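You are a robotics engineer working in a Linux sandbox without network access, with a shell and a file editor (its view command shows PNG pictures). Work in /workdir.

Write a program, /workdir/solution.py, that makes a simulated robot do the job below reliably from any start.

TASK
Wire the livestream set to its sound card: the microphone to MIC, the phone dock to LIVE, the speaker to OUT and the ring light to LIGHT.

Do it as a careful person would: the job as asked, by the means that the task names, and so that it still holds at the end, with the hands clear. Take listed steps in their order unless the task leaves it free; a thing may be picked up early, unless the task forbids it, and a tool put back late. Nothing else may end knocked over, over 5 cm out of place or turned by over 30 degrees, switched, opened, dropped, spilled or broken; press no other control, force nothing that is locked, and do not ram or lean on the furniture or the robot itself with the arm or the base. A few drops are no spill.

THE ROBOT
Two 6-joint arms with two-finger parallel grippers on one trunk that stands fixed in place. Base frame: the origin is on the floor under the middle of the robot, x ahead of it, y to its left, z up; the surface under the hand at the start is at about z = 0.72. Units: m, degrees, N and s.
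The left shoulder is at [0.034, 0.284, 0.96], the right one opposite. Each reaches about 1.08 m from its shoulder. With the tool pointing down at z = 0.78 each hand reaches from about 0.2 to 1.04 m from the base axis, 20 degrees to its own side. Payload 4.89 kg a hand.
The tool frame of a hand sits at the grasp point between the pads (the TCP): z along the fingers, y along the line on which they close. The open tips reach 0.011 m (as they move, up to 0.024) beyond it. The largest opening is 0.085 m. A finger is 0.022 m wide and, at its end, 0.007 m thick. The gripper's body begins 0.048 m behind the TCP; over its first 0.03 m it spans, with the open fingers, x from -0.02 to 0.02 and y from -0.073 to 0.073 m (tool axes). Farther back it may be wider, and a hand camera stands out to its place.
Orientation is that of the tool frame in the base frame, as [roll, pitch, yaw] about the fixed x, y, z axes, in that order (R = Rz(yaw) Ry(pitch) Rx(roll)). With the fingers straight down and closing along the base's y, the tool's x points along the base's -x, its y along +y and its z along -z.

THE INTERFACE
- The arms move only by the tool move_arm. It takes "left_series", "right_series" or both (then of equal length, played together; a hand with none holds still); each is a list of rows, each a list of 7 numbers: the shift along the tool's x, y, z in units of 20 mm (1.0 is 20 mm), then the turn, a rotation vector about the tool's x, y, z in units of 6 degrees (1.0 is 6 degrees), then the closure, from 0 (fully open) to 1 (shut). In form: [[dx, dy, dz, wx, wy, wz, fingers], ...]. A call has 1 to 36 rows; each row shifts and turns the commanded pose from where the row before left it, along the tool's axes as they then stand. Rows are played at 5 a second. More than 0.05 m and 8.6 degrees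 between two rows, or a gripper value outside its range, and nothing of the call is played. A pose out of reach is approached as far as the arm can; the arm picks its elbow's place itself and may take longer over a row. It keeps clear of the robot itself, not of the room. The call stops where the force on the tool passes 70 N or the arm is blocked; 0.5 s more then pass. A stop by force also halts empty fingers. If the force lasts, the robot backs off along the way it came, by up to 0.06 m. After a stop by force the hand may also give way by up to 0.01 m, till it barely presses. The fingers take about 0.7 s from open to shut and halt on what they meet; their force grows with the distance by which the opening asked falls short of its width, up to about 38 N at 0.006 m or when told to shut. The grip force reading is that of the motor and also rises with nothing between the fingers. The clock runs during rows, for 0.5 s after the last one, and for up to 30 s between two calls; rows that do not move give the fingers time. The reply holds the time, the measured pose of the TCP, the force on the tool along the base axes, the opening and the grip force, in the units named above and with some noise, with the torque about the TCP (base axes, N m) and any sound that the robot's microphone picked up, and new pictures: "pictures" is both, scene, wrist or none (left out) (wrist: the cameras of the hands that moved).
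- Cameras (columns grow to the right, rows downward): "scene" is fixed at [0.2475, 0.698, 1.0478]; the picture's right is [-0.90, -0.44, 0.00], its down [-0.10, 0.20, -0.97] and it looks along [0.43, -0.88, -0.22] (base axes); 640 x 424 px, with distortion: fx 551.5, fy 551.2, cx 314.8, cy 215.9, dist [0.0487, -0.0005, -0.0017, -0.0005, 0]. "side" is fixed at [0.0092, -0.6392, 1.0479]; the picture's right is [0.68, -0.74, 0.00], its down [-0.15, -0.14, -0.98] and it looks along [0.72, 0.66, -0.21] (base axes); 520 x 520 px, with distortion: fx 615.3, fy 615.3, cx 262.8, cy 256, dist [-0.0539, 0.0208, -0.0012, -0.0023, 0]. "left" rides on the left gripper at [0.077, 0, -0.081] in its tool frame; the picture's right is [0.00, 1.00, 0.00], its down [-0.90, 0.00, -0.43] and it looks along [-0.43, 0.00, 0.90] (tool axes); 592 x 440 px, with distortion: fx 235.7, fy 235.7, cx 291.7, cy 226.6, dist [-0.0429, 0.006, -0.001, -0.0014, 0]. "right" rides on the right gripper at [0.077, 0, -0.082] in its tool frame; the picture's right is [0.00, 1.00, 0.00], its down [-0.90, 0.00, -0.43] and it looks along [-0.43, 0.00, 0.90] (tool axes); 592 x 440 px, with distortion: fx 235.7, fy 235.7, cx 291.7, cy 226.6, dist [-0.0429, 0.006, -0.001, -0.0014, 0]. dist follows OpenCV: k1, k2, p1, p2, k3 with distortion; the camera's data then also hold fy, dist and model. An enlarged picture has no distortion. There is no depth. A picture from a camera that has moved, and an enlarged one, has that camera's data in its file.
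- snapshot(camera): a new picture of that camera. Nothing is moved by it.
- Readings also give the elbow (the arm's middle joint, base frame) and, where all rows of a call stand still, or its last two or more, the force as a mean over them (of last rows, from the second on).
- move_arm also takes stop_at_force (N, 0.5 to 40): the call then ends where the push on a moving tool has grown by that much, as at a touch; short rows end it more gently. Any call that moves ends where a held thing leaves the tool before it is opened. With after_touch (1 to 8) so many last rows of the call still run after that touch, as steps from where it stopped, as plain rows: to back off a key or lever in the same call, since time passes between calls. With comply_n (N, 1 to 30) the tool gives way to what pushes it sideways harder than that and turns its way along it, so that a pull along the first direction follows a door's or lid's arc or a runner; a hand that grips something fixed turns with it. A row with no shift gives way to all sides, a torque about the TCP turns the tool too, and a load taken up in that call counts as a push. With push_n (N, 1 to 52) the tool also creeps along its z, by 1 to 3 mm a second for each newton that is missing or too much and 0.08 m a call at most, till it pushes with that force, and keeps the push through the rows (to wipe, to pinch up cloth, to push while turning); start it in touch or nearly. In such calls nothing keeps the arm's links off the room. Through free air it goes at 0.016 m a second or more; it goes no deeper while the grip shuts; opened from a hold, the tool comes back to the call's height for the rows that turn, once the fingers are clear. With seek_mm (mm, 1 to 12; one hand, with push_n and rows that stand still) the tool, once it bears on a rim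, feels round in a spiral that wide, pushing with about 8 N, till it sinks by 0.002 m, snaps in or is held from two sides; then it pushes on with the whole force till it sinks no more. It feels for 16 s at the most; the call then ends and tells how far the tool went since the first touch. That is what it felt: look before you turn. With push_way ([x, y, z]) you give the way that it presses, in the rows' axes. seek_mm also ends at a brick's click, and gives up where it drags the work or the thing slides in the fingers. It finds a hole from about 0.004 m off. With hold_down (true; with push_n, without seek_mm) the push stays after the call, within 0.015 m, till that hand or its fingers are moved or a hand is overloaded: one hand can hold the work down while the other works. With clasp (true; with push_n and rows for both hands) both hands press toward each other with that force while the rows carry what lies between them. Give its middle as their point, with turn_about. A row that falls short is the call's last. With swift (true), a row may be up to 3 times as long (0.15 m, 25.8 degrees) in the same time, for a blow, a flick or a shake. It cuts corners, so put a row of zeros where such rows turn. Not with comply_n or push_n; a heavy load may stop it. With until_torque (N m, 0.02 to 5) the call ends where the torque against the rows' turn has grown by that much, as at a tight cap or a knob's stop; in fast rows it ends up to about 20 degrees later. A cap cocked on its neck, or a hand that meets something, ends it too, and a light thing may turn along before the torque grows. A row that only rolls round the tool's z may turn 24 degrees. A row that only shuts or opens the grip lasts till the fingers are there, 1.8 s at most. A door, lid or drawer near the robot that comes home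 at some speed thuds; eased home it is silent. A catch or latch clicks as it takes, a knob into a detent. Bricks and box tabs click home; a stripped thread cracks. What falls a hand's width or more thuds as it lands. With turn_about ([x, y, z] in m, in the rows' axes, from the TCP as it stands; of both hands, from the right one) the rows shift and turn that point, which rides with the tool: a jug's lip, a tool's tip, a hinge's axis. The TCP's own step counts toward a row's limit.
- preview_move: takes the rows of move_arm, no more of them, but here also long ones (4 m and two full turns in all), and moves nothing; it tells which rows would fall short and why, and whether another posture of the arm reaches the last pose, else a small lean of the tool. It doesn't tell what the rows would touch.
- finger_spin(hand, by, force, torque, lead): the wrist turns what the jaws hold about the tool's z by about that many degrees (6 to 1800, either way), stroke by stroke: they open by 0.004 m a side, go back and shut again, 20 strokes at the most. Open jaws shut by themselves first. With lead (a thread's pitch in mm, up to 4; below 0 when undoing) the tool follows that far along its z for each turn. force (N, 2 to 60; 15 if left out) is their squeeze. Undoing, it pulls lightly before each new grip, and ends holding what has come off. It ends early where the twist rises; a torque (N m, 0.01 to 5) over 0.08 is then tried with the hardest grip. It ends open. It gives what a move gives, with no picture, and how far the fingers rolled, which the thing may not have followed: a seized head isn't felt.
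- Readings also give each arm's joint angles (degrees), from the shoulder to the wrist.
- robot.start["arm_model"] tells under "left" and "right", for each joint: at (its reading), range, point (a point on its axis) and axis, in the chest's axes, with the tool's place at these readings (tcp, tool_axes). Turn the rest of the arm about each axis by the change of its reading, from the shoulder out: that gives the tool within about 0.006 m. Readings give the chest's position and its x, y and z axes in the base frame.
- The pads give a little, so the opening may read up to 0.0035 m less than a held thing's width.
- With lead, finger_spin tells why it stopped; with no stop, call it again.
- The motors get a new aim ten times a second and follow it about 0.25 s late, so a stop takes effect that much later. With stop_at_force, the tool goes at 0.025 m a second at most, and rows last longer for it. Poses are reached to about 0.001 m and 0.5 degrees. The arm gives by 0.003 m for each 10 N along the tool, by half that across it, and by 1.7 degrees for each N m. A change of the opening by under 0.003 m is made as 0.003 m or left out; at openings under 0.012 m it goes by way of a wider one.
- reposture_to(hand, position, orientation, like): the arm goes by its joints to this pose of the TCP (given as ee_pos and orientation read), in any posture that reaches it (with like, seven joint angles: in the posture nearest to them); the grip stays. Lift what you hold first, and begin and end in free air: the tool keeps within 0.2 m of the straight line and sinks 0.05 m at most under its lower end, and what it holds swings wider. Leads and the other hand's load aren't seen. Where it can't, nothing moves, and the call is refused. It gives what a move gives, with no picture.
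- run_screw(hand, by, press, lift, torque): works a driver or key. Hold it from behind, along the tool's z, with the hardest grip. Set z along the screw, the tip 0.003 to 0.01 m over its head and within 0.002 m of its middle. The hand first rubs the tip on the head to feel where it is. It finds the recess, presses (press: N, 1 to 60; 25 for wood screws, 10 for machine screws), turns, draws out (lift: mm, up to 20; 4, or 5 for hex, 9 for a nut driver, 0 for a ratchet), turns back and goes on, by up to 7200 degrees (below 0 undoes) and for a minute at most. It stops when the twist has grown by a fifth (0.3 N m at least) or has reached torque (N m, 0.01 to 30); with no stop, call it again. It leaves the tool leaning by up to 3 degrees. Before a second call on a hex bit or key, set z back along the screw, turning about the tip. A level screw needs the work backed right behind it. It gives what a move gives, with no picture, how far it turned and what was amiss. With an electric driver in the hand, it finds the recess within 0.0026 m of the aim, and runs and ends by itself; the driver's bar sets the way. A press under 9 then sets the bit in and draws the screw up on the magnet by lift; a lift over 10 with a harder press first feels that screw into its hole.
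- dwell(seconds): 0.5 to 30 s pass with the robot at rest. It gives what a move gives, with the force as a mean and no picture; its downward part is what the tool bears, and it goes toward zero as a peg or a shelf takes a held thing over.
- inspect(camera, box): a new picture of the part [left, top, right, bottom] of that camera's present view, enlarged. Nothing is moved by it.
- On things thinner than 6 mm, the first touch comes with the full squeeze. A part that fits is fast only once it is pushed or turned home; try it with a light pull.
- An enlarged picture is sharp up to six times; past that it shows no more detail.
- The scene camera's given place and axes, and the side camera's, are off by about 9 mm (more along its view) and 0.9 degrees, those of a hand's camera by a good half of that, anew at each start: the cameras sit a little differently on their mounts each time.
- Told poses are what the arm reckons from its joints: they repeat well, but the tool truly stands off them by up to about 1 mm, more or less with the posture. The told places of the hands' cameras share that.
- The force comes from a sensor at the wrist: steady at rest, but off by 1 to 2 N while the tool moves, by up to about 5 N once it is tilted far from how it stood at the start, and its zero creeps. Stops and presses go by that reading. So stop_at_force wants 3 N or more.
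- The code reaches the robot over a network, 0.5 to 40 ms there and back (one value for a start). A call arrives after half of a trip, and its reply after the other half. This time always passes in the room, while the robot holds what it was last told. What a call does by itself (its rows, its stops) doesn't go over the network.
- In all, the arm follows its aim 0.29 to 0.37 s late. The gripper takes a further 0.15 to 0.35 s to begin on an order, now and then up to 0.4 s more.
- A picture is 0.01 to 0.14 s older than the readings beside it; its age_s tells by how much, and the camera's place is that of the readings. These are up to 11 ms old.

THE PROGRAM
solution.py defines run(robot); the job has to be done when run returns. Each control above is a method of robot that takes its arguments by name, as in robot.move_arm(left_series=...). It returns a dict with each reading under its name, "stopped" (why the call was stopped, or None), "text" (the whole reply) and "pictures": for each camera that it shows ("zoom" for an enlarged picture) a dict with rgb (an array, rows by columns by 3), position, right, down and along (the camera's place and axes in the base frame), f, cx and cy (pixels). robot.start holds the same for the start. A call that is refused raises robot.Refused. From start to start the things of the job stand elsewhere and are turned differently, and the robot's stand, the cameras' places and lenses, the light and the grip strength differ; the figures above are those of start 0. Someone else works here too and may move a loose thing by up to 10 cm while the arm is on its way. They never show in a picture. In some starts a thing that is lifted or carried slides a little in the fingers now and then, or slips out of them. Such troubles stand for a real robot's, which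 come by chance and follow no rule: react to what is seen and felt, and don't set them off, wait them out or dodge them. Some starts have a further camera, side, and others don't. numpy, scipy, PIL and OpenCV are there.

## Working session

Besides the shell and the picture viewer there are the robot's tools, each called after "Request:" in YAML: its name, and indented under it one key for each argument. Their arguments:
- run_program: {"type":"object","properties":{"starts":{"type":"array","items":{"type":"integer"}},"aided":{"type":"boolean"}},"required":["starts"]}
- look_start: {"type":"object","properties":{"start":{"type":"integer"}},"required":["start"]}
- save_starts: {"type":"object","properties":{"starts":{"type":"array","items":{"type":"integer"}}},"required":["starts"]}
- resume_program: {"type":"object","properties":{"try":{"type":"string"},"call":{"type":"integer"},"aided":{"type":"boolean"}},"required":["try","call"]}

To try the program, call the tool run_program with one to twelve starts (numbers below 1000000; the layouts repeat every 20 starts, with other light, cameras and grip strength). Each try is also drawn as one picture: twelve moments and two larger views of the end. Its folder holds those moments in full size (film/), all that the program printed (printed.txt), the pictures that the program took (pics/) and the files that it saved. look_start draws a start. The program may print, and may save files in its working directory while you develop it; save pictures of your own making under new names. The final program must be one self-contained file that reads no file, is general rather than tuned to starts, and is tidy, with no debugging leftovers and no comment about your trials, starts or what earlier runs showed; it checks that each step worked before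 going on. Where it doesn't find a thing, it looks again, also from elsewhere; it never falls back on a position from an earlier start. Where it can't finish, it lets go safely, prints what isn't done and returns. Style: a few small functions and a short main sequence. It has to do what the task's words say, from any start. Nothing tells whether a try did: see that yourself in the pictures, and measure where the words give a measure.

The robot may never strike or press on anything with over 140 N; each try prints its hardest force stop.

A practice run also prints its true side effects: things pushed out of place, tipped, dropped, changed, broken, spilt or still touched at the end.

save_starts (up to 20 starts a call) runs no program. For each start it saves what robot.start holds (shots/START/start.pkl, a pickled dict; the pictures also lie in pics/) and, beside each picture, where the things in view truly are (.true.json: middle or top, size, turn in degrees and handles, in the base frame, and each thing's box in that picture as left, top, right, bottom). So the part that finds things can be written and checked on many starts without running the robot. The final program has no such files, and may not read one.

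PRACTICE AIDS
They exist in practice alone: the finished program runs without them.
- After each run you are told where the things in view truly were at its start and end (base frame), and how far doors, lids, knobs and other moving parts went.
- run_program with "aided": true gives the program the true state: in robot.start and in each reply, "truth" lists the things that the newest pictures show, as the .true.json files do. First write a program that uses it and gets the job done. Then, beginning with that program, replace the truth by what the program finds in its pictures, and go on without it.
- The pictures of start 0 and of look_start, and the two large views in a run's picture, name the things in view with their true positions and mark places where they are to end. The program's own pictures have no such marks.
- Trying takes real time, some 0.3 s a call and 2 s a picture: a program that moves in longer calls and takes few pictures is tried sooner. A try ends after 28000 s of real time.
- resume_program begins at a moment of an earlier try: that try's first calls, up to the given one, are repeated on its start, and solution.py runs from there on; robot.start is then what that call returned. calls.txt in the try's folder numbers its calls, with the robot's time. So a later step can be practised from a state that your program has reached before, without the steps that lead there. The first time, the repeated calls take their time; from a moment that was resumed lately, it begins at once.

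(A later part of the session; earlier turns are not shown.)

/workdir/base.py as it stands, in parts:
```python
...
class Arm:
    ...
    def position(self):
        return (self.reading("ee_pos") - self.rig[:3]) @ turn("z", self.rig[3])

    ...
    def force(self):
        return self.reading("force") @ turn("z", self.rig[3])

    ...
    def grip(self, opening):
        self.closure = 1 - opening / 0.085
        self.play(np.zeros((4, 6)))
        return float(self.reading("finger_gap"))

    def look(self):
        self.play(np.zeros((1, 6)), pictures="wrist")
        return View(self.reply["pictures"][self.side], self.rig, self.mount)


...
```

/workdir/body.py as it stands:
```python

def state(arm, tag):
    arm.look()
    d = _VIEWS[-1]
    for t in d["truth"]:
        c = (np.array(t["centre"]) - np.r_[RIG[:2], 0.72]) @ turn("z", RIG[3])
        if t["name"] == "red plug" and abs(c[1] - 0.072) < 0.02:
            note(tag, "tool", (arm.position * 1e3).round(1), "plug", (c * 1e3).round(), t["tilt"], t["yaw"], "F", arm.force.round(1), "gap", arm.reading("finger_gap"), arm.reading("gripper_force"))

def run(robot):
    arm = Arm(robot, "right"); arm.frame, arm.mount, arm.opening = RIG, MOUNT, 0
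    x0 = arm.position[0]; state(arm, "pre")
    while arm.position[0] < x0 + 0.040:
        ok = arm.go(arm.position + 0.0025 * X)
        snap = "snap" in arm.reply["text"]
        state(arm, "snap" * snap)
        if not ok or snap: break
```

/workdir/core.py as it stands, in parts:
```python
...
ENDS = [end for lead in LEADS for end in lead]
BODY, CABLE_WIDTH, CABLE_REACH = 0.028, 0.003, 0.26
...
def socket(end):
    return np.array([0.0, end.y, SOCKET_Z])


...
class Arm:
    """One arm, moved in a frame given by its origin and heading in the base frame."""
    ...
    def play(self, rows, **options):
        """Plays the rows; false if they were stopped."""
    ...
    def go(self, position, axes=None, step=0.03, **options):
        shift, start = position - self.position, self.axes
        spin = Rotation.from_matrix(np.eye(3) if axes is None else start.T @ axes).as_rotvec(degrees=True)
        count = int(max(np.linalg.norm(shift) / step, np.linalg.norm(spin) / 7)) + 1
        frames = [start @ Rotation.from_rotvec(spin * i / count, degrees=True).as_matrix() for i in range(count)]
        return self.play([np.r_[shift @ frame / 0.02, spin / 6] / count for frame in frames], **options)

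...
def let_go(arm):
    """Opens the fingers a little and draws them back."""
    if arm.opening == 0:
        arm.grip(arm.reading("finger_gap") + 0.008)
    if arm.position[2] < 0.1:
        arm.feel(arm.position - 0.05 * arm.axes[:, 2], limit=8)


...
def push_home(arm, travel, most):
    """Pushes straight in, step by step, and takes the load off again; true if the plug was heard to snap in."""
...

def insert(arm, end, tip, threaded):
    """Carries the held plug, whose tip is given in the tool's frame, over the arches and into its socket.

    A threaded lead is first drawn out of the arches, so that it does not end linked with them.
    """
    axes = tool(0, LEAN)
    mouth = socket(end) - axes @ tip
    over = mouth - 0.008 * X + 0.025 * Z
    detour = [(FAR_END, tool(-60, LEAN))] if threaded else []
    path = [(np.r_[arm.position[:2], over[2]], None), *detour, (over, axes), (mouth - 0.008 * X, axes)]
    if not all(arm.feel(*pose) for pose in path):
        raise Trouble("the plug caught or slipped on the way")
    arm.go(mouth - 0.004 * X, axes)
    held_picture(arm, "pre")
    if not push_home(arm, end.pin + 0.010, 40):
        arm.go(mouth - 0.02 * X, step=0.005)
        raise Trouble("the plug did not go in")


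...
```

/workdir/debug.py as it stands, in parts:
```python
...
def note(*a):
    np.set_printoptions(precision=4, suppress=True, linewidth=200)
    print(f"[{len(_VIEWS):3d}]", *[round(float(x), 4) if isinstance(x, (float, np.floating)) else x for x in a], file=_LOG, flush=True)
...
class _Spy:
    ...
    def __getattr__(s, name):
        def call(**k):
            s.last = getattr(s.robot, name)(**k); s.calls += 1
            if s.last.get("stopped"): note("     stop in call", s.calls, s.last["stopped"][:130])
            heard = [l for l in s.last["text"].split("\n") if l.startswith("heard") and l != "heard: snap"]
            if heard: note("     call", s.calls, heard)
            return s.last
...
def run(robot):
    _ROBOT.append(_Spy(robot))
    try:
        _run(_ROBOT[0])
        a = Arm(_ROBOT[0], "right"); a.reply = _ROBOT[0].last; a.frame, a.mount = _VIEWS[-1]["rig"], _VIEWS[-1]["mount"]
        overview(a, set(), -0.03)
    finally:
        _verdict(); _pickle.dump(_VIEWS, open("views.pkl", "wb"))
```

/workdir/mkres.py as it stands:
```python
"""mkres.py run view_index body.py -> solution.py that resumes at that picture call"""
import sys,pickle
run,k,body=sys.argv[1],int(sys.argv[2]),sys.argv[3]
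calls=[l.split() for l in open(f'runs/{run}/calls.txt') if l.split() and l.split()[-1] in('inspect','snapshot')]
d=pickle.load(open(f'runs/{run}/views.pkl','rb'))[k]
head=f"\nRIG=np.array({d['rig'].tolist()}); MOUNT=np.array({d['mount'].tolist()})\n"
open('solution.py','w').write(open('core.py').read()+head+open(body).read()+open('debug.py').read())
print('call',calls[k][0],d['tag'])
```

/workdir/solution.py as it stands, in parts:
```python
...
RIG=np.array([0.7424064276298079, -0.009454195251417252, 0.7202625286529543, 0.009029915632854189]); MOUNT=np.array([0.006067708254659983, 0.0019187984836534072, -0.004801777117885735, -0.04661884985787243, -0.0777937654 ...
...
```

```bash
cd /workdir && cp final_v6.py solution.py; cat runs/$(ls runs | tail -1)/log.txt | cut -c1-150
```

```text
[  1] pre tool [-58.8  72.6  56.2] plug [-33.  72.  36.] 90 -90.0 F [ 0.3  0.6 -0.8] gap 0.0147 40.0
[  2]  tool [-56.5  72.3  56.2] plug [-31.  72.  36.] 90 -90.0 F [ 0.3 -0.  -0.6] gap 0.0147 40.0
[  3]  tool [-54.   72.3  56.3] plug [-28.  72.  36.] 90 -90.0 F [ 0.4  0.3 -1.2] gap 0.0147 39.7
[  4]  tool [-51.3  72.1  56.4] plug [-26.  71.  36.] 90 -90.0 F [-0.4  0.1 -1.4] gap 0.0147 40.1
[  5]  tool [-49.   71.8  56.5] plug [-23.  71.  36.] 90 -90.0 F [ 0.4 -0.6 -0.9] gap 0.0147 39.4
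[  6]  tool [-46.5  72.   56.2] plug [-21.  71.  36.] 90 -90.0 F [-0.2 -0.3 -0.8] gap 0.0147 39.3
[  7]  tool [-45.   72.2  56.2] plug [-19.  71.  36.] 90 -90.0 F [-2.  -1.  -0.8] gap 0.0147 39.5
[  8]  tool [-43.1  72.2  56.4] plug [-18.  71.  36.] 90 -90.0 F [-7.4 -1.9  0.4] gap 0.0147 39.8
[  9]  tool [-40.9  72.3  56.3] plug [-15.  71.  36.] 90 -91.0 F [-6.  -1.8 -0.4] gap 0.0147 40.3
[ 10]  tool [-38.9  72.4  56.2] plug [-13.  71.  36.] 90 -91.0 F [-5.8 -2.2 -0.2] gap 0.0147 40.0
[ 11]  tool [-37.   72.   56.3] plug [-12.  71.  36.] 90 -90.0 F [-7.3 -1.2 -1.5] gap 0.0147 39.7
[ 12]  tool [-36.3  72.2  56.3] plug [-11.  71.  36.] 90 -91.0 F [-12.8  -3.7   0.6] gap 0.0147 39.9
[ 13]  tool [-35.3  72.1  56.3] plug [-10.  71.  36.] 90 -91.0 F [-19.3  -5.2   2. ] gap 0.0147 39.7
[ 14]  tool [-34.5  72.1  56.3] plug [-9. 71. 36.] 91 -91.0 F [-21.5  -4.6   0.7] gap 0.0147 40.1
[ 15]  tool [-33.3  72.1  56. ] plug [-9. 71. 36.] 91 -90.0 F [-26.3  -5.3   2.1] gap 0.0147 39.3
[ 16]  tool [-30.6  71.8  56.9] plug [-9. 71. 36.] 91 -90.0 F [-26.2  -5.7   3.3] gap 0.0147 39.7
[ 17]  tool [-27.5  71.9  57.3] plug [-9. 71. 36.] 91 -90.0 F [-25.8  -5.8   4.2] gap 0.0147 39.3
[ 18]  tool [-25.1  72.1  57.6] plug [-9. 71. 36.] 91 -90.0 F [-25.8  -6.3   4.9] gap 0.0147 39.8
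[ 19]  tool [-22.7  72.1  58.3] plug [-9. 71. 36.] 91 -90.0 F [-24.6  -6.8   5. ] gap 0.0147 39.6
[ 20]  tool [-19.7  72.   58.6] plug [-9. 71. 36.] 91 -90.0 F [-24.7  -7.    5.4] gap 0.0147 39.9
[ 21]  tool [-16.8  71.8  59.3] plug [-9. 71. 36.] 91 -90.0 F [-24.2  -5.4   7.5] gap 0.0147 39.8
[ 21] VERDICT r:LOOSE[-71 253   8] r:MIC(-9,-0) w:LOOSE[-197  102    5] w:LOOSE[-120   17    5] y:LOOSE[-95  52   6] y:LOOSE[-131  -31    6] b:LOOSE[ 
```

```bash
cd /workdir && python3 - <<'EOF'
d=open('debug.py').read()
d=d.replace('''s.last = getattr(s.robot, name)(**k); s.calls += 1''','''s.last = getattr(s.robot, name)(**k); s.calls += 1
            if "right_ee_pos" in s.last: s.moved = s.last''').replace("a.reply = _ROBOT[0].last;","a.reply = _ROBOT[0].moved;")
open('debug.py','w').write(d)
b=open('body.py').read()
i=b.index("def run(robot)")
open('state.py','w').write(b[:i])
EOF
cat state.py - > body.py <<'EOF'
def run(robot):
    arm = Arm(robot, "right"); arm.frame, arm.mount, arm.opening = RIG, MOUNT, 0
    x0 = arm.position[0]; rest = arm.force
    while arm.position[0] < x0 + 0.040:
        ok = arm.go(arm.position + 0.0025 * X + (arm.force - rest) * [0, 1, 1] / 7000)
        snap = "snap" in arm.reply["text"]
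        if arm.position[0] > x0 + 0.012: state(arm, "snap" * snap)
        if not ok or snap: break
    let_go(arm)
EOF
python3 mkres.py 027_start6505 14 body.py
```

```text
call 42 pre
```

Request:
resume_program:
  try: "runs/027_start6505"
  call: 42
  aided: true

```text
start 6505: the program ran to its end; ended at 85 s after 38 calls; force stops 0; side effects: none; picture: runs/029_start6505/film.png
truly, at the start (base frame, m): red lead middle [0.562, 0.256, 0.723]; red plug middle [0.671, 0.248, 0.727], turned -119.0 degrees; red plug middle [0.626, 0.168, 0.727], turned -119.0 degrees; white lead middle [0.507, 0.011, 0.722]; white plug middle [0.545, 0.093, 0.725], turned -62.0 degrees; white plug middle [0.622, 0.008, 0.725], turned -72.0 degrees; yellow lead middle [0.539, 0.014, 0.724]; yellow plug middle [0.647, 0.043, 0.726], turned -96.0 degrees; yellow plug middle [0.611, -0.04, 0.726], turned -91.0 degrees; black lead middle [0.618, -0.315, 0.723]; black plug middle [0.688, -0.244, 0.725], turned -73.0 degrees; black plug middle [0.716, -0.332, 0.726], turned -72.0 degrees; shadow drum middle [0.62, -0.455, 0.759], turned -90.0 degrees; sweets tray leaflet middle [0.934, -0.45, 0.853], turned 90.0 degrees; electric candle middle [0.575, -0.54, 0.762], turned -90.0 degrees; green lantern roof middle [0.755, -0.555, 0.741], turned -90.0 degrees
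truly, at the end (base frame, m): red lead middle [0.624, 0.119, 0.733]; red plug middle [0.671, 0.244, 0.728], turned -43.0 degrees; red plug middle [0.739, 0.062, 0.756], turned -90.0 degrees; white lead middle [0.507, 0.011, 0.722]; white plug middle [0.545, 0.093, 0.725], turned -62.0 degrees; white plug middle [0.622, 0.008, 0.725], turned -72.0 degrees; yellow lead middle [0.539, 0.014, 0.724]; yellow plug middle [0.647, 0.043, 0.726], turned -96.0 degrees; yellow plug middle [0.611, -0.04, 0.726], turned -91.0 degrees; black lead middle [0.618, -0.315, 0.723]; black plug middle [0.688, -0.244, 0.725], turned -73.0 degrees; black plug middle [0.716, -0.332, 0.726], turned -72.0 degrees; phin leaflet middle [0.934, -0.01, 0.853], turned 90.0 degrees
```

```bash
cd /workdir && cp final_v6.py solution.py; cat runs/$(ls runs | tail -1)/log.txt | cut -c1-150
```

```text
[  1]  tool [-46.1  71.6  56.1] plug [-21.  71.  36.] 90 -90.0 F [ 0.4  0.7 -0.9] gap 0.0147 39.8
[  2]  tool [-44.8  71.8  56.2] plug [-19.  71.  36.] 90 -90.0 F [-1.9  0.8 -0.5] gap 0.0147 40.1
[  3]  tool [-43.   71.8  56.2] plug [-18.  71.  36.] 90 -90.0 F [-6.3 -0.4 -0.1] gap 0.0147 39.4
[  4]  tool [-40.4  71.6  56.3] plug [-15.  71.  36.] 90 -90.0 F [-5.3 -0.4 -0.1] gap 0.0147 40.4
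[  5]  tool [-38.3  71.9  56.3] plug [-13.  71.  36.] 90 -90.0 F [-5.6 -1.  -0.2] gap 0.0147 39.3
[  6]  tool [-36.7  71.8  56. ] plug [-11.  71.  36.] 90 -90.0 F [-9.1 -0.5 -0.2] gap 0.0147 40.0
[  7]  tool [-35.9  71.6  56.4] plug [-11.  71.  36.] 90 -90.0 F [-13.3  -0.1   0.5] gap 0.0147 39.4
[  8]  tool [-35.1  71.8  56.4] plug [-10.  71.  36.] 90 -90.0 F [-17.   -0.8  -0.4] gap 0.0147 40.0
[  9]  tool [-33.8  71.7  56.1] plug [-9. 71. 36.] 91 -90.0 F [-20.4  -0.8   0.6] gap 0.0147 39.2
[ 10]  tool [-31.9  71.7  56.9] plug [-9. 71. 36.] 91 -90.0 F [-23.3  -0.5   2.4] gap 0.0147 40.1
[ 11]  tool [-30.1  71.9  57.7] plug [-9. 71. 36.] 91 -90.0 F [-22.6  -0.4   2.1] gap 0.0147 39.5
[ 12]  tool [-26.9  71.8  59. ] plug [-9. 71. 36.] 91 -90.0 F [-23.   -0.8   3.7] gap 0.0147 39.9
[ 13]  tool [-25.1  71.8  59.5] plug [-9. 71. 36.] 91 -90.0 F [-23.9  -0.2   3.4] gap 0.0144 39.6
[ 14]  tool [-23.6  71.8  59.7] plug [-9. 71. 36.] 91 -90.0 F [-26.7   0.7   3. ] gap 0.0144 39.2
[ 15]  tool [-17.7  71.6  60.3] plug [-3. 71. 36.] 91 -90.0 F [-19.    0.7   0.6] gap 0.0144 40.0
[ 16] VERDICT r:LOOSE[-71 253   8] r:MIC(-3,-0) w:LOOSE[-197  102    5] w:LOOSE[-120   17    5] y:LOOSE[-95  52   6] y:LOOSE[-131  -31    6] b:LOOSE[ 
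```

```bash
cd /workdir && cat state.py - > body.py <<'EOF'
def run(robot):
    arm = Arm(robot, "right"); arm.frame, arm.mount, arm.opening = RIG, MOUNT, 0
    end = ENDS[0]
    mouth = arm.position + 0.004 * X
    note("first", push_home(arm, end.pin + 0.010, 40)); state(arm, "after")
    for s in (1, -1):
        arm.go(arm.position + 0.0025 * s * Y); state(arm, "side")
    arm.grip(end.width + 0.006); state(arm, "open")
    arm.go(mouth - 0.037 * X, step=0.01); state(arm, "back")
    arm.grip(CABLE_WIDTH + 0.002); state(arm, "narrow")
    arm.look([206, 175, 378, 325])
    rest = arm.force
    while arm.position[0] < mouth[0] - 0.037 + end.pin + 0.025:
        ok = arm.go(arm.position + 0.0025 * X)
        snap = "snap" in arm.reply["text"]
        if rest[0] - arm.force[0] > 2: state(arm, "snap" * snap)
        if not ok or snap or rest[0] - arm.force[0] > 45: break
    arm.look([206, 175, 378, 325])
    arm.grip(0.02)
    let_go(arm)
EOF
python3 mkres.py 027_start6505 14 body.py
```

```text
call 42 pre
```

Request:
resume_program:
  try: "runs/027_start6505"
  call: 42
  aided: true

```text
start 6505: the program ran to its end; ended at 117 s after 75 calls; force stops 0; side effects: none; picture: runs/030_start6505/film.png
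truly, at the start (base frame, m): red lead middle [0.562, 0.256, 0.723]; red plug middle [0.671, 0.248, 0.727], turned -119.0 degrees; red plug middle [0.626, 0.168, 0.727], turned -119.0 degrees; white lead middle [0.507, 0.011, 0.722]; white plug middle [0.545, 0.093, 0.725], turned -62.0 degrees; white plug middle [0.622, 0.008, 0.725], turned -72.0 degrees; yellow lead middle [0.539, 0.014, 0.724]; yellow plug middle [0.647, 0.043, 0.726], turned -96.0 degrees; yellow plug middle [0.611, -0.04, 0.726], turned -91.0 degrees; black lead middle [0.618, -0.315, 0.723]; black plug middle [0.688, -0.244, 0.725], turned -73.0 degrees; black plug middle [0.716, -0.332, 0.726], turned -72.0 degrees; shadow drum middle [0.62, -0.455, 0.759], turned -90.0 degrees; sweets tray leaflet middle [0.934, -0.45, 0.853], turned 90.0 degrees; electric candle middle [0.575, -0.54, 0.762], turned -90.0 degrees; green lantern roof middle [0.755, -0.555, 0.741], turned -90.0 degrees
truly, at the end (base frame, m): red lead middle [0.625, 0.118, 0.733]; red plug middle [0.671, 0.244, 0.728], turned -43.0 degrees; red plug middle [0.741, 0.062, 0.756], turned -91.0 degrees; white lead middle [0.507, 0.011, 0.722]; white plug middle [0.545, 0.093, 0.725], turned -62.0 degrees; white plug middle [0.622, 0.008, 0.725], turned -72.0 degrees; yellow lead middle [0.539, 0.014, 0.724]; yellow plug middle [0.647, 0.043, 0.726], turned -96.0 degrees; yellow plug middle [0.611, -0.04, 0.726], turned -91.0 degrees; black lead middle [0.618, -0.315, 0.723]; black plug middle [0.688, -0.244, 0.725], turned -73.0 degrees; black plug middle [0.716, -0.332, 0.726], turned -72.0 degrees; phin leaflet middle [0.934, -0.01, 0.853], turned 90.0 degrees
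```

```bash
cd /workdir && cp final_v6.py solution.py; cat runs/$(ls runs | tail -1)/log.txt | cut -c1-150
```

```text
[  0]   push FAIL peak 27 -6:27 -3:26 -0:26 2:25 5:25 8:26
[  0] first False
[  1] after tool [-17.5  71.9  59.3] plug [-9. 71. 36.] 91 -90.0 F [-1.6 -0.7  3. ] gap 0.0147 40.0
[  2] side tool [-17.5  72.1  59.3] plug [-9. 71. 36.] 91 -91.0 F [-1.  -7.1  3.5] gap 0.0147 39.6
[  3] side tool [-17.8  71.8  59.2] plug [-9. 71. 36.] 91 -91.0 F [ 0.6 -1.8  2.5] gap 0.0147 39.5
[  4] open tool [-17.8  71.7  59.2] plug [-9. 71. 36.] 91 -90.0 F [-0.4  0.5 -0.6] gap 0.0211 0.2
[  5] back tool [-91.5  72.9  53.9] plug [-9. 71. 36.] 91 -90.0 F [ 1.1  0.2 -0.3] gap 0.0211 0.1
[  6] narrow tool [-91.6  72.9  53.8] plug [-9. 71. 36.] 91 -90.0 F [ 1.   0.3 -0.5] gap 0.0045 0.0
[  8]  tool [-72.   73.3  54.1] plug [-9. 71. 36.] 91 -90.0 F [-1.2 -0.4 -0.7] gap 0.0048 0.1
[  9]  tool [-62.5  73.2  54.4] plug [-9. 71. 36.] 91 -90.0 F [-2.4 -0.6 -1.2] gap 0.0048 0.5
[ 10]  tool [-60.   72.9  54.2] plug [-9. 71. 36.] 91 -90.0 F [-1.8  0.  -1.1] gap 0.0048 0.9
[ 11]  tool [-54.8  73.   54.1] plug [-9. 71. 36.] 91 -91.0 F [-2.7 -1.3 -1.3] gap 0.0048 0.9
[ 12]  tool [-54.6  72.8  54. ] plug [-9. 71. 36.] 91 -91.0 F [-6.9 -1.6 -0.9] gap 0.0035 2.7
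[ 13]  tool [-54.1  72.7  54.3] plug [-9. 71. 36.] 91 -91.0 F [-14.9  -3.9   0.7] gap 0.0035 2.6
[ 14]  tool [-53.9  72.8  54.4] plug [-9. 71. 36.] 91 -91.0 F [-21.1  -4.8   2.1] gap 0.0035 2.4
[ 15]  tool [-53.7  72.9  54.5] plug [-9. 71. 36.] 91 -91.0 F [-27.4  -5.    3.1] gap 0.0035 2.0
[ 16]  tool [-53.5  73.2  54.6] plug [-9. 71. 36.] 91 -91.0 F [-33.   -5.5   3.9] gap 0.0035 2.4
[ 17]  tool [-53.3  73.2  54.7] plug [-9. 71. 36.] 91 -91.0 F [-40.   -6.5   4.5] gap 0.0035 2.9
[ 18] snap tool [-45.5  73.   54.5] plug [-1. 71. 36.] 91 -91.0 F [-24.4  -2.5   3.4] gap 0.0035 2.4
[ 20] VERDICT r:LOOSE[-71 253   8] r:MIC(-1,-1) w:LOOSE[-197  102    5] w:LOOSE[-120   17    5] y:LOOSE[-95  52   6] y:LOOSE[-131  -31    6] b:LOOSE[ 
```

```bash
cd /workdir && python3 - <<'EOF'
s=open('core.py').read()
def rep(a,b):
    global s
    assert s.count(a)==1,a
    s=s.replace(a,b)
rep('''def insert(arm, end, tip, threaded):''','''def entered(arm):
    """Whether the held plug resists a small step sideways, as it does once its pin is in a socket."""
    rest = arm.force[1]
    arm.go(arm.position + 0.003 * Y)
    load = rest - arm.force[1]
    arm.go(arm.position - 0.003 * Y)
    note("  side load", load)
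    return load > 3


def regrip(arm, end, x, opening):
    """Moves the fingers along a plug that stands in its socket."""
    arm.grip(end.width + 0.006)
    arm.go(np.r_[x, arm.position[1:]], step=0.01)
    arm.grip(opening)


def push_from_behind(arm, end, mouth):
    """Pushes on the back of a plug that is too stiff for the grip, then holds it again; true if it snapped in."""
    body = arm.position[0]
    regrip(arm, end, mouth[0] - BODY - 0.009, CABLE_WIDTH + 0.002)
    home = push_home(arm, end.pin + BODY, 50)
    regrip(arm, end, body, 0)
    return home


def insert(arm, end, tip, threaded):''')
rep('''    if not push_home(arm, end.pin + 0.010, 40):
''','''    home = push_home(arm, end.pin + 0.010, 40) or (entered(arm) and push_from_behind(arm, end, mouth))
    if not home:
''')
open('core.py','w').write(s)
EOF
cat faults.py; cat > weak.py <<'EOF'

_push = push_home
def push_home(arm, travel, most):
    return _push(arm, travel, 7 if most == 40 else most)
EOF
cat core.py weak.py debug.py > solution.py; python3 -c "import solution"
```

```text
# ---- injected faults
_insert = insert; _COUNT = {}
_FAULTS = {"MIC": "high", "microphone": "drop", "dock": "side", "LIVE": "drop", "speaker": "short", "OUT": "side", "LIGHT": "high", "ring light": "drop"}
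def insert(arm, end, tip):
    _COUNT[end] = _COUNT.get(end, 0) + 1
    kind = _FAULTS[end.name] if _COUNT[end] == 1 else None
    if kind: note("  FAULT", kind)
    if kind == "drop":
        arm.feel(np.r_[arm.position[:2], 0.06]); arm.feel((arm.position + socket(end) + [-0.04, 0, 0.025]) / 2)
        arm.grip(0.03); raise Trouble("dropped on purpose")
    shift = {"high": [0, 0, 0.004], "side": [0, 0.004, 0], "short": [0.005, 0, 0], None: [0, 0, 0]}[kind]
    return _insert(arm, end, tip + np.array(shift) @ tool(0, LEAN))
```

Request:
run_program:
  starts: [21212,64,79]
  aided: true

```text
start 21212: the program ran to its end; ended at 2224 s after 1683 calls; force stops 0; side effects: none; picture: runs/031_start21212/film.png
truly, at the start (base frame, m): red lead middle [0.577, 0.244, 0.723]; red plug middle [0.683, 0.269, 0.727], turned -102.0 degrees; red plug middle [0.665, 0.178, 0.727], turned -102.0 degrees; white lead middle [0.617, 0.011, 0.723]; white plug middle [0.698, 0.067, 0.725], turned -83.0 degrees; white plug middle [0.709, -0.024, 0.725], turned -83.0 degrees; yellow lead middle [0.604, -0.098, 0.723]; yellow plug middle [0.701, -0.067, 0.726], turned -99.0 degrees; yellow plug middle [0.687, -0.158, 0.726], turned -99.0 degrees; black lead middle [0.505, -0.229, 0.723]; black plug middle [0.582, -0.166, 0.725], turned -78.0 degrees; black plug middle [0.601, -0.256, 0.726], turned -78.0 degrees; shadow drum middle [0.62, -0.455, 0.759], turned -90.0 degrees; phin leaflet middle [0.934, -0.01, 0.853], turned 90.0 degrees; sweets tray leaflet middle [0.934, -0.45, 0.853], turned 90.0 degrees; electric candle middle [0.575, -0.54, 0.762], turned -90.0 degrees
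truly, at the end (base frame, m): red lead middle [0.658, 0.151, 0.738]; red plug middle [0.743, 0.24, 0.756], turned -90.0 degrees; red plug middle [0.743, 0.062, 0.756], turned -90.0 degrees; white lead middle [0.645, 0.084, 0.735]; white plug middle [0.727, 0.14, 0.752], turned -85.0 degrees; white plug middle [0.731, 0.026, 0.755], turned -90.0 degrees; yellow lead middle [0.648, -0.107, 0.738]; yellow plug middle [0.735, -0.046, 0.756], turned -90.0 degrees; yellow plug middle [0.735, -0.165, 0.756], turned -90.0 degrees; black lead middle [0.645, -0.192, 0.738]; black plug middle [0.713, -0.084, 0.726], turned -53.0 degrees; black plug middle [0.732, -0.262, 0.755], turned -91.0 degrees; phin leaflet middle [0.934, -0.01, 0.853], turned 90.0 degrees
ce to drag the plug to
black lead: no place to drag the plug to
dock socket: the fingers missed and closed to 0.0000 m
LIVE socket: the fingers missed and closed to 0.0000 m
LIGHT socket: the fingers missed and closed to 0.0000 m
white lead: something is in the fingers' way
white lead: something is in the fingers' way
white lead: something is in the fingers' way
white lead: the lead caught while it was dragged
white lead: the plug caught or slipped on the way
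white lead: something is in the fingers' way
white lead: the lead caught while it was dragged
white lead: the plug did not go in
white lead: the fingers missed and closed to 0.0011 m
white lead: the plug did not go in
white lead: the plug did not go in
black lead: no place to drag the plug to
black lead: no place to drag the plug to
black lead: no place to drag the plug to
black lead: no place to drag the plug to
black lead: no place to drag the plug to
black lead: no place to drag the plug to
black lead: no place to drag the plug to
black lead: no place to drag the plug to
black lead: no place to drag the plug to
black lead: no place to drag the plug to
black lead: no place to drag the plug to
black lead: no place to drag the plug to
dock socket: the fingers missed and closed to 0.0000 m
LIGHT socket: the fingers missed and closed to 0.0000 m
white lead: the plug was gone at a closer look
white lead: the plug was gone at a closer look
white lead: the plug was gone at a closer look
white lead: no place to drag the plug to
white lead: the plug was gone at a closer look
white lead: the plug caught or slipped on the way
white lead: no place to drag the plug to
white lead: the plug was gone at a closer look
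white lead: the plug was gone at a closer look
white lead: no place to drag the plug to
white lead: the plug was gone at a closer look
white lead: the plug was gone at a closer look
black lead: no place to drag the plug to
black lead: no place to drag the plug to
black lead: no place to drag the plug to
black lead: no place to drag the plug to
black lead: no place to drag the plug to
black lead: no place to drag the plug to
black lead: no place to drag the plug to
black lead: no place to drag the plug to
black lead: no place to drag the plug to
black lead: no place to drag the plug to
black lead: no place to drag the plug to
black lead: no place to drag the plug to
dock socket: the fingers missed and closed to 0.0000 m
LIGHT socket: the fingers missed and closed to 0.0000 m
Not plugged in: dock, LIGHT

start 64: the program ran to its end; ended at 3140 s after 2488 calls; force stops 0; side effects: none; picture: runs/031_start64/film.png
truly, at the start (base frame, m): red lead middle [0.524, 0.223, 0.723]; red plug middle [0.63, 0.25, 0.727], turned -101.0 degrees; red plug middle [0.612, 0.16, 0.727], turned -101.0 degrees; white lead middle [0.528, 0.084, 0.723]; white plug middle [0.625, 0.102, 0.725], turned -108.0 degrees; white plug middle [0.597, 0.014, 0.725], turned -108.0 degrees; yellow lead middle [0.532, -0.126, 0.723]; yellow plug middle [0.614, -0.066, 0.726], turned -81.0 degrees; yellow plug middle [0.629, -0.157, 0.726], turned -81.0 degrees; black lead middle [0.485, -0.297, 0.723]; black plug middle [0.567, -0.241, 0.725], turned -83.0 degrees; black plug middle [0.578, -0.332, 0.726], turned -83.0 degrees; shadow drum middle [0.57, -0.505, 0.759], turned -90.0 degrees; phin leaflet middle [0.884, -0.06, 0.853], turned 90.0 degrees; electric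 candle middle [0.525, -0.59, 0.762], turned -90.0 degrees
truly, at the end (base frame, m): red lead middle [0.605, 0.101, 0.746]; red plug middle [0.693, 0.19, 0.756], turned -90.0 degrees; red plug middle [0.693, 0.012, 0.756], turned -90.0 degrees; white lead middle [0.597, 0.036, 0.742]; white plug middle [0.681, 0.092, 0.756], turned -90.0 degrees; white plug middle [0.681, -0.024, 0.756], turned -90.0 degrees; yellow lead middle [0.599, -0.156, 0.741]; yellow plug middle [0.685, -0.096, 0.756], turned -91.0 degrees; yellow plug middle [0.685, -0.215, 0.756], turned -90.0 degrees; black lead middle [0.593, -0.244, 0.744]; black plug middle [0.663, -0.143, 0.727], turned -58.0 degrees; black plug middle [0.683, -0.312, 0.756], turned -90.0 degrees; phin leaflet middle [0.884, -0.06, 0.853], turned 90.0 degrees
red lead: the plug did not go in
red lead: the plug did not go in
yellow lead: the plug did not go in
yellow lead: the plug did not go in
yellow lead: the plug did not go in
yellow lead: the plug did not go in
yellow lead: the plug did not go in
yellow lead: the plug did not go in
yellow lead: the plug did not go in
yellow lead: the plug did not go in
yellow lead: the plug caught or slipped on the way
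black lead: the plug did not go in
black lead: the plug caught or slipped on the way
black lead: the plug caught or slipped on the way
black lead: the plug did not go in
black lead: the plug caught or slipped on the way
black lead: the plug caught or slipped on the way
black lead: the plug did not go in
black lead: the plug caught or slipped on the way
black lead: the plug caught or slipped on the way
OUT socket: the fingers missed and closed to 0.0000 m
LIGHT socket: the fingers missed and closed to 0.0000 m
ring light socket: the fingers missed and closed to 0.0000 m
yellow lead: the plug caught or slipped on the way
yellow lead: the plug caught or slipped on the way
yellow lead: the plug caught or slipped on the way
yellow lead: the plug did not go in
yellow lead: the plug did not go in
yellow lead: the plug did not go in
yellow lead: the plug did not go in
yellow lead: the plug did not go in
yellow lead: the plug caught or slipped on the way
black lead: the plug did not go in
black lead: the plug caught or slipped on the way
black lead: the plug did not go in
black lead: the plug did not go in
black lead: the plug caught or slipped on the way
black lead: the plug caught or slipped on the way
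black lead: the plug did not go in
black lead: the plug caught or slipped on the way
black lead: the plug caught or slipped on the way
black lead: the lead caught while it was dragged
OUT socket: the fingers missed and closed to 0.0000 m
ring light socket: the fingers missed and closed to 0.0000 m
yellow lead: the plug did not go in
black lead: the plug did not go in
LIGHT socket: the fingers missed and closed to 0.0000 m
Not plugged in: LIGHT

start 79: the program ran to its end; ended at 2542 s after 1885 calls; force stops 0; side effects: none; picture: runs/031_start79/film.png
truly, at the start (base frame, m): red lead middle [0.399, -0.203, 0.723]; red plug middle [0.363, -0.1, 0.727], turned -6.0 degrees; red plug middle [0.454, -0.109, 0.727], turned -6.0 degrees; white lead middle [0.558, -0.168, 0.723]; white plug middle [0.522, -0.076, 0.725], turned -7.0 degrees; white plug middle [0.613, -0.087, 0.725], turned -7.0 degrees; yellow lead middle [0.677, -0.096, 0.723]; yellow plug middle [0.62, -0.012, 0.726], turned 8.0 degrees; yellow plug middle [0.711, 0.001, 0.726], turned 8.0 degrees; black lead middle [0.838, -0.141, 0.723]; black plug middle [0.771, -0.067, 0.725], turned 14.0 degrees; black plug middle [0.861, -0.044, 0.726], turned 14.0 degrees; phin leaflet middle [0.61, 0.235, 0.853], turned -180.0 degrees; red phin cup middle [0.735, 0.415, 0.75], turned -180.0 degrees; small coffee glass middle [0.83, 0.387, 0.759], turned -180.0 degrees; gold phin cup middle [0.455, 0.405, 0.75], turned -180.0 degrees
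truly, at the end (base frame, m): red lead middle [0.448, -0.041, 0.736]; red plug middle [0.36, 0.043, 0.756], turned 0.0 degrees; red plug middle [0.538, 0.043, 0.756], turned 0.0 degrees; white lead middle [0.445, -0.102, 0.726]; white plug middle [0.454, 0.026, 0.75], turned -11.0 degrees; white plug middle [0.552, -0.142, 0.725], turned -74.0 degrees; yellow lead middle [0.706, -0.053, 0.743]; yellow plug middle [0.646, 0.035, 0.756], turned 0.0 degrees; yellow plug middle [0.765, 0.035, 0.756], turned 0.0 degrees; black lead middle [0.771, -0.044, 0.747]; black plug middle [0.682, 0.033, 0.756], turned 0.0 degrees; black plug middle [0.862, 0.033, 0.756], turned 0.0 degrees; phin leaflet middle [0.61, 0.235, 0.853], turned -180.0 degrees; blue phin lid middle [0.34, 0.39, 0.737], turned -180.0 degrees; gold phin cup middle [0.455, 0.405, 0.75], turned -180.0 degrees
red lead: the plug did not go in
white lead: the plug did not go in
white lead: the plug did not go in
white lead: the plug did not go in
white lead: the lead caught while it was dragged
white lead: the plug caught or slipped on the way
white lead: the plug did not go in
white lead: the plug did not go in
white lead: the plug did not go in
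white lead: the plug did not go in
white lead: the plug did not go in
dock socket: the fingers missed and closed to 0.0000 m
LIVE socket: the fingers missed and closed to 0.0000 m
white lead: the plug caught or slipped on the way
white lead: the plug did not go in
white lead: the plug caught or slipped on the way
white lead: the plug did not go in
white lead: the plug did not go in
white lead: something is in the fingers' way
white lead: the plug did not go in
white lead: the plug did not go in
white lead: the plug caught or slipped on the way
white lead: the lead caught while it was dragged
dock socket: the fingers missed and closed to 0.0000 m
LIVE socket: the fingers missed and closed to 0.0000 m
white lead: the plug did not go in
white lead: something is in the fingers' way
white lead: the plug caught or slipped on the way
white lead: the plug did not go in
white lead: the plug did not go in
white lead: the plug did not go in
white lead: the plug did not go in
dock socket: the fingers missed and closed to 0.0000 m
LIVE socket: the fingers missed and closed to 0.0000 m
Not plugged in: dock, LIVE
```

```bash
cd /workdir && cp final_v6.py solution.py; for r in $(ls runs | tail -3); do echo == $r; sed '/  press /,$d' runs/$r/log.txt | grep -v "sees\|took\|calibrated\|drag" | sed 's/\[ *-0.*//; s/  */ /g' | cut -c1-110; tail -1 runs/$r/log.txt; done
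```

```text
== 031_start21212
[ 14] hold MIC 
[ 15] push FAIL peak 9 -19:0 -17:3 -17:7 -14:5 -11:5 -10:9
[ 15] side load 6.0023
[ 15] push SNAP peak 31 -17:15 -16:18 -15:24 -15:31 -9:19 -6:20!
[ 17] hold microphone 
[ 18] push FAIL peak 9 -20:1 -18:3 -15:4 -13:4 -11:6 -10:9
[ 18] side load 7.1026
[ 18] push SNAP peak 33 -16:11 -16:16 -16:23 -16:29 -15:33 -6:13!
[ 22] hold dock 
[ 23] push FAIL peak 10 -9:0 -6:1 -4:1 -3:7 -2:10
[ 23] side load 4.8007
[ 23] push FAIL peak 1 -4:0 -2:1 0:1 3:1 5:0 8:1
[ 23] TROUBLE the plug did not go in
[ 26] hold LIVE 
[ 27] push FAIL peak 10 -9:0 -6:1 -4:2 -2:6 -2:10
[ 27] side load 5.2002
[ 27] push FAIL peak 2 -5:1 -1:1 1:1 3:1 5:1 9:2
[ 27] TROUBLE the plug did not go in
[ 30] hold LIVE 
[ 30] stop in call 282 stopped in row 2 (right hand): the force on the tool changed by as much as was asked; t
[ 30] TROUBLE the plug caught or slipped on the way
[ 35] hold dock 
[ 36] push FAIL peak 8 -7:-1 -6:1 -4:4 -4:8
[ 36] side load 7.1015
[ 36] push FAIL peak 1 -4:1 -1:0 1:1 4:1 6:0 9:1
[ 36] TROUBLE the plug did not go in
[ 39] hold LIVE 
[ 40] push FAIL peak 9 -9:0 -7:1 -5:5 -4:9
[ 40] side load 7.502
[ 40] push FAIL peak 2 -4:1 -2:1 1:1 3:1 5:1 8:2
[ 40] TROUBLE the plug did not go in
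[ 43] hold LIVE 
[ 43] stop in call 410 stopped in row 2 (right hand): the force on the tool changed by as much as was asked; t
[ 43] TROUBLE the plug caught or slipped on the way
[ 48] hold dock 
[ 49] push FAIL peak 12 -9:0 -6:0 -5:3 -4:7 -2:12
[ 49] side load 7.0013
[ 49] push FAIL peak 1 -4:0 -2:0 1:1 3:0 5:1 9:0
[ 49] TROUBLE the plug did not go in
[ 52] hold LIVE 
[ 53] push FAIL peak 8 -9:0 -7:0 -5:4 -4:8
[ 53] side load 8.6005
[ 53] push FAIL peak 21 -9:13 -8:18 -8:21 3:0 5:1 7:2
[ 53] TROUBLE the plug did not go in
[ 56] hold LIVE 
[ 56] stop in call 539 stopped in row 4 (right hand): the force on the tool changed by as much as was asked; t
[ 56] TROUBLE something is in the fingers' way
[ 58] hold speaker 
[ 59] push FAIL peak 11 -13:0 -11:1 -9:5 -7:6 -6:7 -4:11
[ 59] side load 7.9993
[ 59] push SNAP peak 21 -11:1 -11:6 -11:12 -10:17 -9:21 -6:21!
[ 61] hold OUT 
[ 62] push FAIL peak 8 -13:0 -11:1 -8:3 -7:6 -4:5 -3:8
[ 62] side load 7.1026
[ 62] push SNAP peak 16 -14:0 -12:1 -11:6 -10:11 -9:16 -6:15!
[ 64] hold LIGHT 
[ 65] push FAIL peak 7 -11:0 -9:0 -7:4 -6:7
[ 65] side load 5.6002
[ 65] push FAIL peak 1 -5:1 -3:0 1:1 3:0 5:0 8:1
[ 65] TROUBLE the plug did not go in
[ 67] hold LIGHT 
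[ 68] push FAIL peak 8 -12:0 -9:1 -8:4 -6:8
[ 68] side load 6.4012
[ 68] push FAIL peak 1 -5:0 -2:0 0:0 2:0 6:0 8:0
[ 68] TROUBLE the plug did not go in
[ 70] hold LIGHT 
[ 71] push FAIL peak 11 -12:0 -10:1 -9:6 -8:11
[ 71] side load 7.2012
[ 71] push FAIL peak 2 -4:1 -2:0 -0:1 2:1 5:1 8:1
[ 71] TROUBLE the plug did not go in
[ 77] hold ring light 
[ 78] push FAIL peak 10 -12:0 -10:1 -8:3 -6:7 -5:10
[ 78] side load 7.6023
[ 78] push SNAP peak 15 -12:1 -11:1 -10:8 -9:12 -6:11! -5:15
[ 80] hold LIGHT 
[ 81] push FAIL peak 8 -12:0 -9:0 -7:3 -6:8
[ 81] side load 7.4013
[ 81] push FAIL peak 1 -4:0 -2:0 0:0 3:1 5:0 8:1
[ 81] TROUBLE the plug did not go in
[202] VERDICT r:microphone(0,0) r:MIC(1,0) w:LOOSE[-16 150  32] w:LIVE(-11,0) y:OUT(-7,0) y:speaker(-7,0) b:LOOSE[-29 -74   6] b:ring light(-10,-1)
== 031_start64
[ 14] hold MIC 
[ 15] push FAIL peak 7 -19:0 -17:2 -15:3 -13:3 -10:4 -9:7
[ 15] side load 6.7998
[ 15] push SNAP peak 19 -14:13 -11:11 -9:13 -7:13 -4:12! -4:19
[ 17] hold microphone 
[ 18] push FAIL peak 7 -27:1 -24:1 -22:1 -19:1 -18:4 -17:7
[ 18] side load 6.5977
[ 18] push FAIL peak 54 -23:23 -23:30 -23:37 -23:43 -23:46 -22:54
[ 18] stop in call 152 stopped in row 3 (right hand): the force on the tool changed by as much as was asked; t
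[ 18] TROUBLE the plug did not go in
[ 20] hold microphone 
[ 21] push FAIL peak 8 -27:1 -24:4 -22:1 -19:2 -18:2 -16:8
[ 21] side load 8.4975
[ 21] push FAIL peak 55 -23:26 -23:32 -22:38 -22:42 -22:49 -22:55
[ 21] stop in call 207 stopped in row 1 (right hand): the held thing left the tool; the commanded pose is now 
[ 21] stop in call 212 stopped in row 3 (right hand): the force on the tool changed by as much as was asked; t
[ 21] TROUBLE the plug did not go in
[ 23] hold microphone 
[ 24] push FAIL peak 9 -25:4 -21:1 -19:1 -17:2 -16:7 -13:9
[ 24] side load 8.3974
[ 24] push SNAP peak 35 -15:21 -15:29 -15:35 -8:24 -6:25 -5:30!
[ 26] hold dock 
[ 27] push FAIL peak 10 -9:0 -6:1 -4:3 -3:6 -2:10
[ 27] side load 8.799
[ 27] push SNAP peak 25 -10:3 -9:8 -9:15 -7:17 -7:25 -4:24!
[ 31] hold LIVE 
[ 32] push FAIL peak 9 -9:1 -6:2 -4:5 -3:9
[ 32] side load 6.2995
[ 32] push SNAP peak 13 -14:1 -12:1 -10:2 -10:8 -8:13 -5:13!
[ 34] hold speaker 
[ 35] push FAIL peak 9 -16:1 -13:2 -11:3 -9:5 -7:6 -6:9
[ 35] side load 5.698
[ 35] push FAIL peak 53 -10:18 -10:25 -10:32 -10:40 -10:47 -10:53
[ 35] TROUBLE the plug did not go in
[ 37] hold speaker 
[ 38] push FAIL peak 11 -13:-1 -11:0 -10:3 -8:5 -6:6 -4:11
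[ 38] side load 8.399
[ 38] push FAIL peak 50 -9:17 -9:23 -8:29 -8:37 -8:44 -8:50
[ 38] TROUBLE the plug did not go in
[ 40] hold speaker 
[ 41] push FAIL peak 9 -13:0 -11:3 -9:5 -8:7 -5:5 -3:9
[ 41] side load 6.3982
[ 41] push FAIL peak 51 -9:18 -9:22 -9:29 -8:37 -8:44 -8:51
[ 41] TROUBLE the plug did not go in
[ 46] hold speaker 
[ 47] push FAIL peak 8 -13:-1 -11:-1 -9:2 -8:5 -5:5 -4:8
[ 47] side load 7.3989
[ 47] push FAIL peak 54 -8:19 -7:25 -7:33 -7:40 -7:48 -6:54
[ 47] call 644 ['heard: pop']
[ 47] TROUBLE the plug did not go in
[ 49] hold speaker 
[ 50] push FAIL peak 10 -13:1 -11:0 -9:2 -7:6 -5:5 -3:10
[ 50] side load 5.5991
[ 50] push FAIL peak 52 -9:18 -9:26 -9:31 -9:39 -9:45 -8:52
[ 50] TROUBLE the plug did not go in
[ 52] hold speaker 
[ 53] push FAIL peak 10 -13:0 -10:0 -9:3 -8:6 -5:6 -4:10
[ 53] side load 5.4985
[ 53] push FAIL peak 57 -9:22 -9:29 -8:37 -8:44 -8:50 -8:57
[ 53] TROUBLE the plug did not go in
[ 58] hold speaker 
[ 59] push FAIL peak 10 -16:0 -13:0 -11:3 -9:7 -7:5 -5:10
[ 59] side load 4.9998
[ 59] push FAIL peak 56 -8:22 -8:29 -8:38 -8:42 -7:48 -7:56
[ 59] TROUBLE the plug did not go in
[ 61] hold speaker 
[ 62] push FAIL peak 7 -16:0 -13:0 -10:1 -9:4 -8:7 -5:7
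[ 62] side load 5.4003
[ 62] push SNAP peak 20 -12:2 -11:8 -10:13 -9:16 -8:20 -4:20!
[ 64] hold OUT 
[ 65] push FAIL peak 9 -16:1 -13:1 -11:1 -10:5 -9:9
[ 65] side load 7.2976
[ 65] push FAIL peak 5 -4:0 -2:1 1:1 3:2 5:4 8:5
[ 65] TROUBLE the plug did not go in
[ 67] hold OUT 
[ 67] stop in call 962 stopped in row 2 (right hand): the force on the tool changed by as much as was asked; t
[ 67] TROUBLE the plug caught or slipped on the way
[ 69] hold LIGHT 
[ 70] push FAIL peak 8 -12:0 -9:0 -8:5 -7:8
[ 70] side load 6.0004
[ 70] push FAIL peak 2 -5:1 -3:1 -1:1 2:1 5:1 7:1
[ 70] TROUBLE the plug did not go in
[ 72] hold LIGHT 
[ 72] stop in call 1023 stopped in row 2 (right hand): the force on the tool changed by as much as was asked; 
[ 72] TROUBLE the plug caught or slipped on the way
[ 74] hold LIGHT 
[ 74] stop in call 1037 stopped in row 2 (right hand): the force on the tool changed by as much as was asked; 
[ 74] TROUBLE the plug caught or slipped on the way
[ 79] hold LIGHT 
[ 80] push FAIL peak 9 -11:1 -9:1 -7:4 -5:9
[ 80] side load 7.6984
[ 80] push FAIL peak 2 -5:1 -2:2 1:2 3:1 5:2 8:1
[ 80] TROUBLE the plug did not go in
[ 82] hold LIGHT 
[ 82] stop in call 1116 stopped in row 2 (right hand): the force on the tool changed by as much as was asked; 
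[ 82] TROUBLE the plug caught or slipped on the way
[ 84] hold LIGHT 
[ 84] stop in call 1130 stopped in row 2 (right hand): the force on the tool changed by as much as was asked; 
[ 84] TROUBLE the plug caught or slipped on the way
[ 89] hold LIGHT 
[ 90] push FAIL peak 7 -12:0 -9:0 -8:4 -6:7
[ 90] side load 5.3989
[ 90] push FAIL peak 2 -4:1 -2:2 0:1 3:1 5:1 8:1
[ 90] TROUBLE the plug did not go in
[ 92] hold LIGHT 
[ 92] stop in call 1209 stopped in row 2 (right hand): the force on the tool changed by as much as was asked; 
[ 92] TROUBLE the plug caught or slipped on the way
[ 94] hold LIGHT 
[ 94] stop in call 1223 stopped in row 2 (right hand): the force on the tool changed by as much as was asked; 
[ 94] TROUBLE the plug caught or slipped on the way
[171] VERDICT r:microphone(2,-0) r:MIC(2,-0) w:dock(-10,-0) w:LIVE(-10,-0) y:OUT(-6,-1) y:speaker(-6,-0) b:LOOSE[-28 -83   7] b:ring light(-9,-0)
== 031_start79
[ 15] hold MIC 
[ 16] push FAIL peak 8 -29:1 -26:0 -24:1 -22:1 -20:4 -19:8
[ 16] side load 7.0003
[ 16] push SNAP peak 26 -17:15 -17:19 -15:24 -15:26 -9:20 -6:20!
[ 18] hold microphone 
[ 19] push FAIL peak 8 -27:0 -24:0 -21:0 -19:1 -18:5 -16:8
[ 19] side load 3.4999
[ 19] push FAIL peak 50 -24:12 -24:19 -24:28 -24:35 -23:41 -23:50
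[ 19] stop in call 149 stopped in row 3 (right hand): the force on the tool changed by as much as was asked; t
[ 19] TROUBLE the plug did not go in
[ 21] hold microphone 
[ 22] push FAIL peak 8 -27:0 -24:0 -22:0 -19:1 -18:3 -16:8
[ 22] side load 4.7
[ 22] push SNAP peak 21 -17:16 -16:20 -12:16 -11:21 -8:18 -6:19!
[ 24] hold dock 
[ 25] push FAIL peak 13 -8:0 -6:-1 -4:3 -2:7 -2:13
[ 25] side load 7.3004
[ 25] push FAIL peak 7 -3:1 -1:1 2:0 3:1 6:1 8:1
[ 25] TROUBLE the plug did not go in
[ 28] hold LIVE 
[ 29] push FAIL peak 7 -8:0 -6:-1 -5:2 -4:7
[ 29] side load 2.9998
[ 29] TROUBLE the plug did not go in
[ 32] hold LIVE 
[ 33] push FAIL peak 7 -8:0 -6:0 -4:2 -4:7
[ 33] side load 2.7999
[ 33] TROUBLE the plug did not go in
[ 36] stop in call 335 stopped in row 2 (right hand): the force on the tool changed by as much as was asked; t
[ 38] hold dock 
[ 38] stop in call 348 stopped in row 5 (right hand): the force on the tool changed by as much as was asked; t
[ 38] stop in call 349 stopped in row 1 (right hand): the force on the tool changed by as much as was asked; t
[ 38] TROUBLE the plug caught or slipped on the way
[ 41] hold LIVE 
[ 42] push FAIL peak 9 -9:0 -6:0 -4:0 -2:4 -2:9
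[ 42] side load 3.1
[ 42] push FAIL peak 1 -5:0 -2:0 0:1 3:0 6:1 8:0
[ 42] TROUBLE the plug did not go in
[ 47] hold dock 
[ 48] push FAIL peak 8 -8:0 -6:0 -4:4 -3:8
[ 48] side load 4.0999
[ 48] push FAIL peak 1 -5:1 -3:0 0:1 2:1 5:1 7:0
[ 48] TROUBLE the plug did not go in
[ 51] hold LIVE 
[ 52] push FAIL peak 12 -9:0 -6:0 -4:3 -3:6 -3:12
[ 52] side load 3.2001
[ 52] push FAIL peak 1 -5:1 -2:1 0:1 4:1 5:1 8:1
[ 52] TROUBLE the plug did not go in
[ 55] hold LIVE 
[ 56] push FAIL peak 12 -8:-1 -6:0 -5:5 -5:12
[ 56] side load 1.0
[ 56] TROUBLE the plug did not go in
[ 61] hold dock 
[ 62] push FAIL peak 10 -8:0 -6:1 -4:5 -4:10
[ 62] side load 3.7
[ 62] push FAIL peak 1 -7:0 -4:0 -1:0 1:0 4:0 6:1
[ 62] TROUBLE the plug did not go in
[ 64] hold speaker 
[ 65] push FAIL peak 9 -13:0 -10:1 -8:2 -7:6 -4:5 -3:9
[ 65] side load 8.1011
[ 65] push SNAP peak 19 -12:1 -11:5 -11:11 -10:15 -9:19 -5:16!
[ 67] hold OUT 
[ 68] push FAIL peak 8 -13:1 -11:3 -9:3 -7:3 -4:5 -3:8
[ 68] side load 6.6003
[ 68] push SNAP peak 13 -13:1 -11:1 -10:5 -9:10 -7:13 -5:13!
[ 72] hold LIGHT 
[ 73] push FAIL peak 7 -12:0 -9:2 -8:4 -6:7
[ 73] side load 7.1005
[ 73] push SNAP peak 14 -13:0 -11:5 -11:10 -10:12 -7:10! -6:14
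[ 75] hold ring light 
[ 76] push FAIL peak 7 -12:0 -9:0 -7:2 -6:5 -4:7
[ 76] side load 5.4005
[ 76] push SNAP peak 17 -11:4 -11:8 -10:11 -9:14 -8:17 -5:17!
[149] VERDICT r:microphone(1,-0) r:MIC(1,-0) w:LOOSE[-16 156  30] w:LOOSE[-184   59    5] y:OUT(-7,-0) y:speaker(-7,-0) b:LIGHT(-9,-0) b:ring light(-9,-0)
```

```bash
cd /workdir && cp core.py core_v7_rear.py && cp core_v6.py core.py && cat state.py - > body.py <<'EOF'
def twist(arm, end):
    spin = np.r_[0, 0, 0, X @ arm.axes]
    arm.play(np.outer([1, 1, -1, -1, -1, -1, 1, 1], spin), turn_about=((socket(end) - arm.position) @ arm.axes).tolist())

def run(robot):
    arm = Arm(robot, "right"); arm.frame, arm.mount, arm.opening = RIG, MOUNT, 0
    x0 = arm.position[0]; rest = arm.force
    while arm.position[0] < x0 + 0.040:
        ok = arm.go(arm.position + 0.0025 * X)
        snap = "snap" in arm.reply["text"]
        if rest[0] - arm.force[0] > 8: state(arm, "push " + "snap" * snap)
        if not snap and rest[0] - arm.force[0] > 14:
            twist(arm, ENDS[0]); snap = "snap" in arm.reply["text"]; state(arm, "twist" + "snap" * snap)
        if not ok or snap: break
    let_go(arm)
EOF
python3 mkres.py 027_start6505 14 body.py
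```

```text
call 42 pre
```

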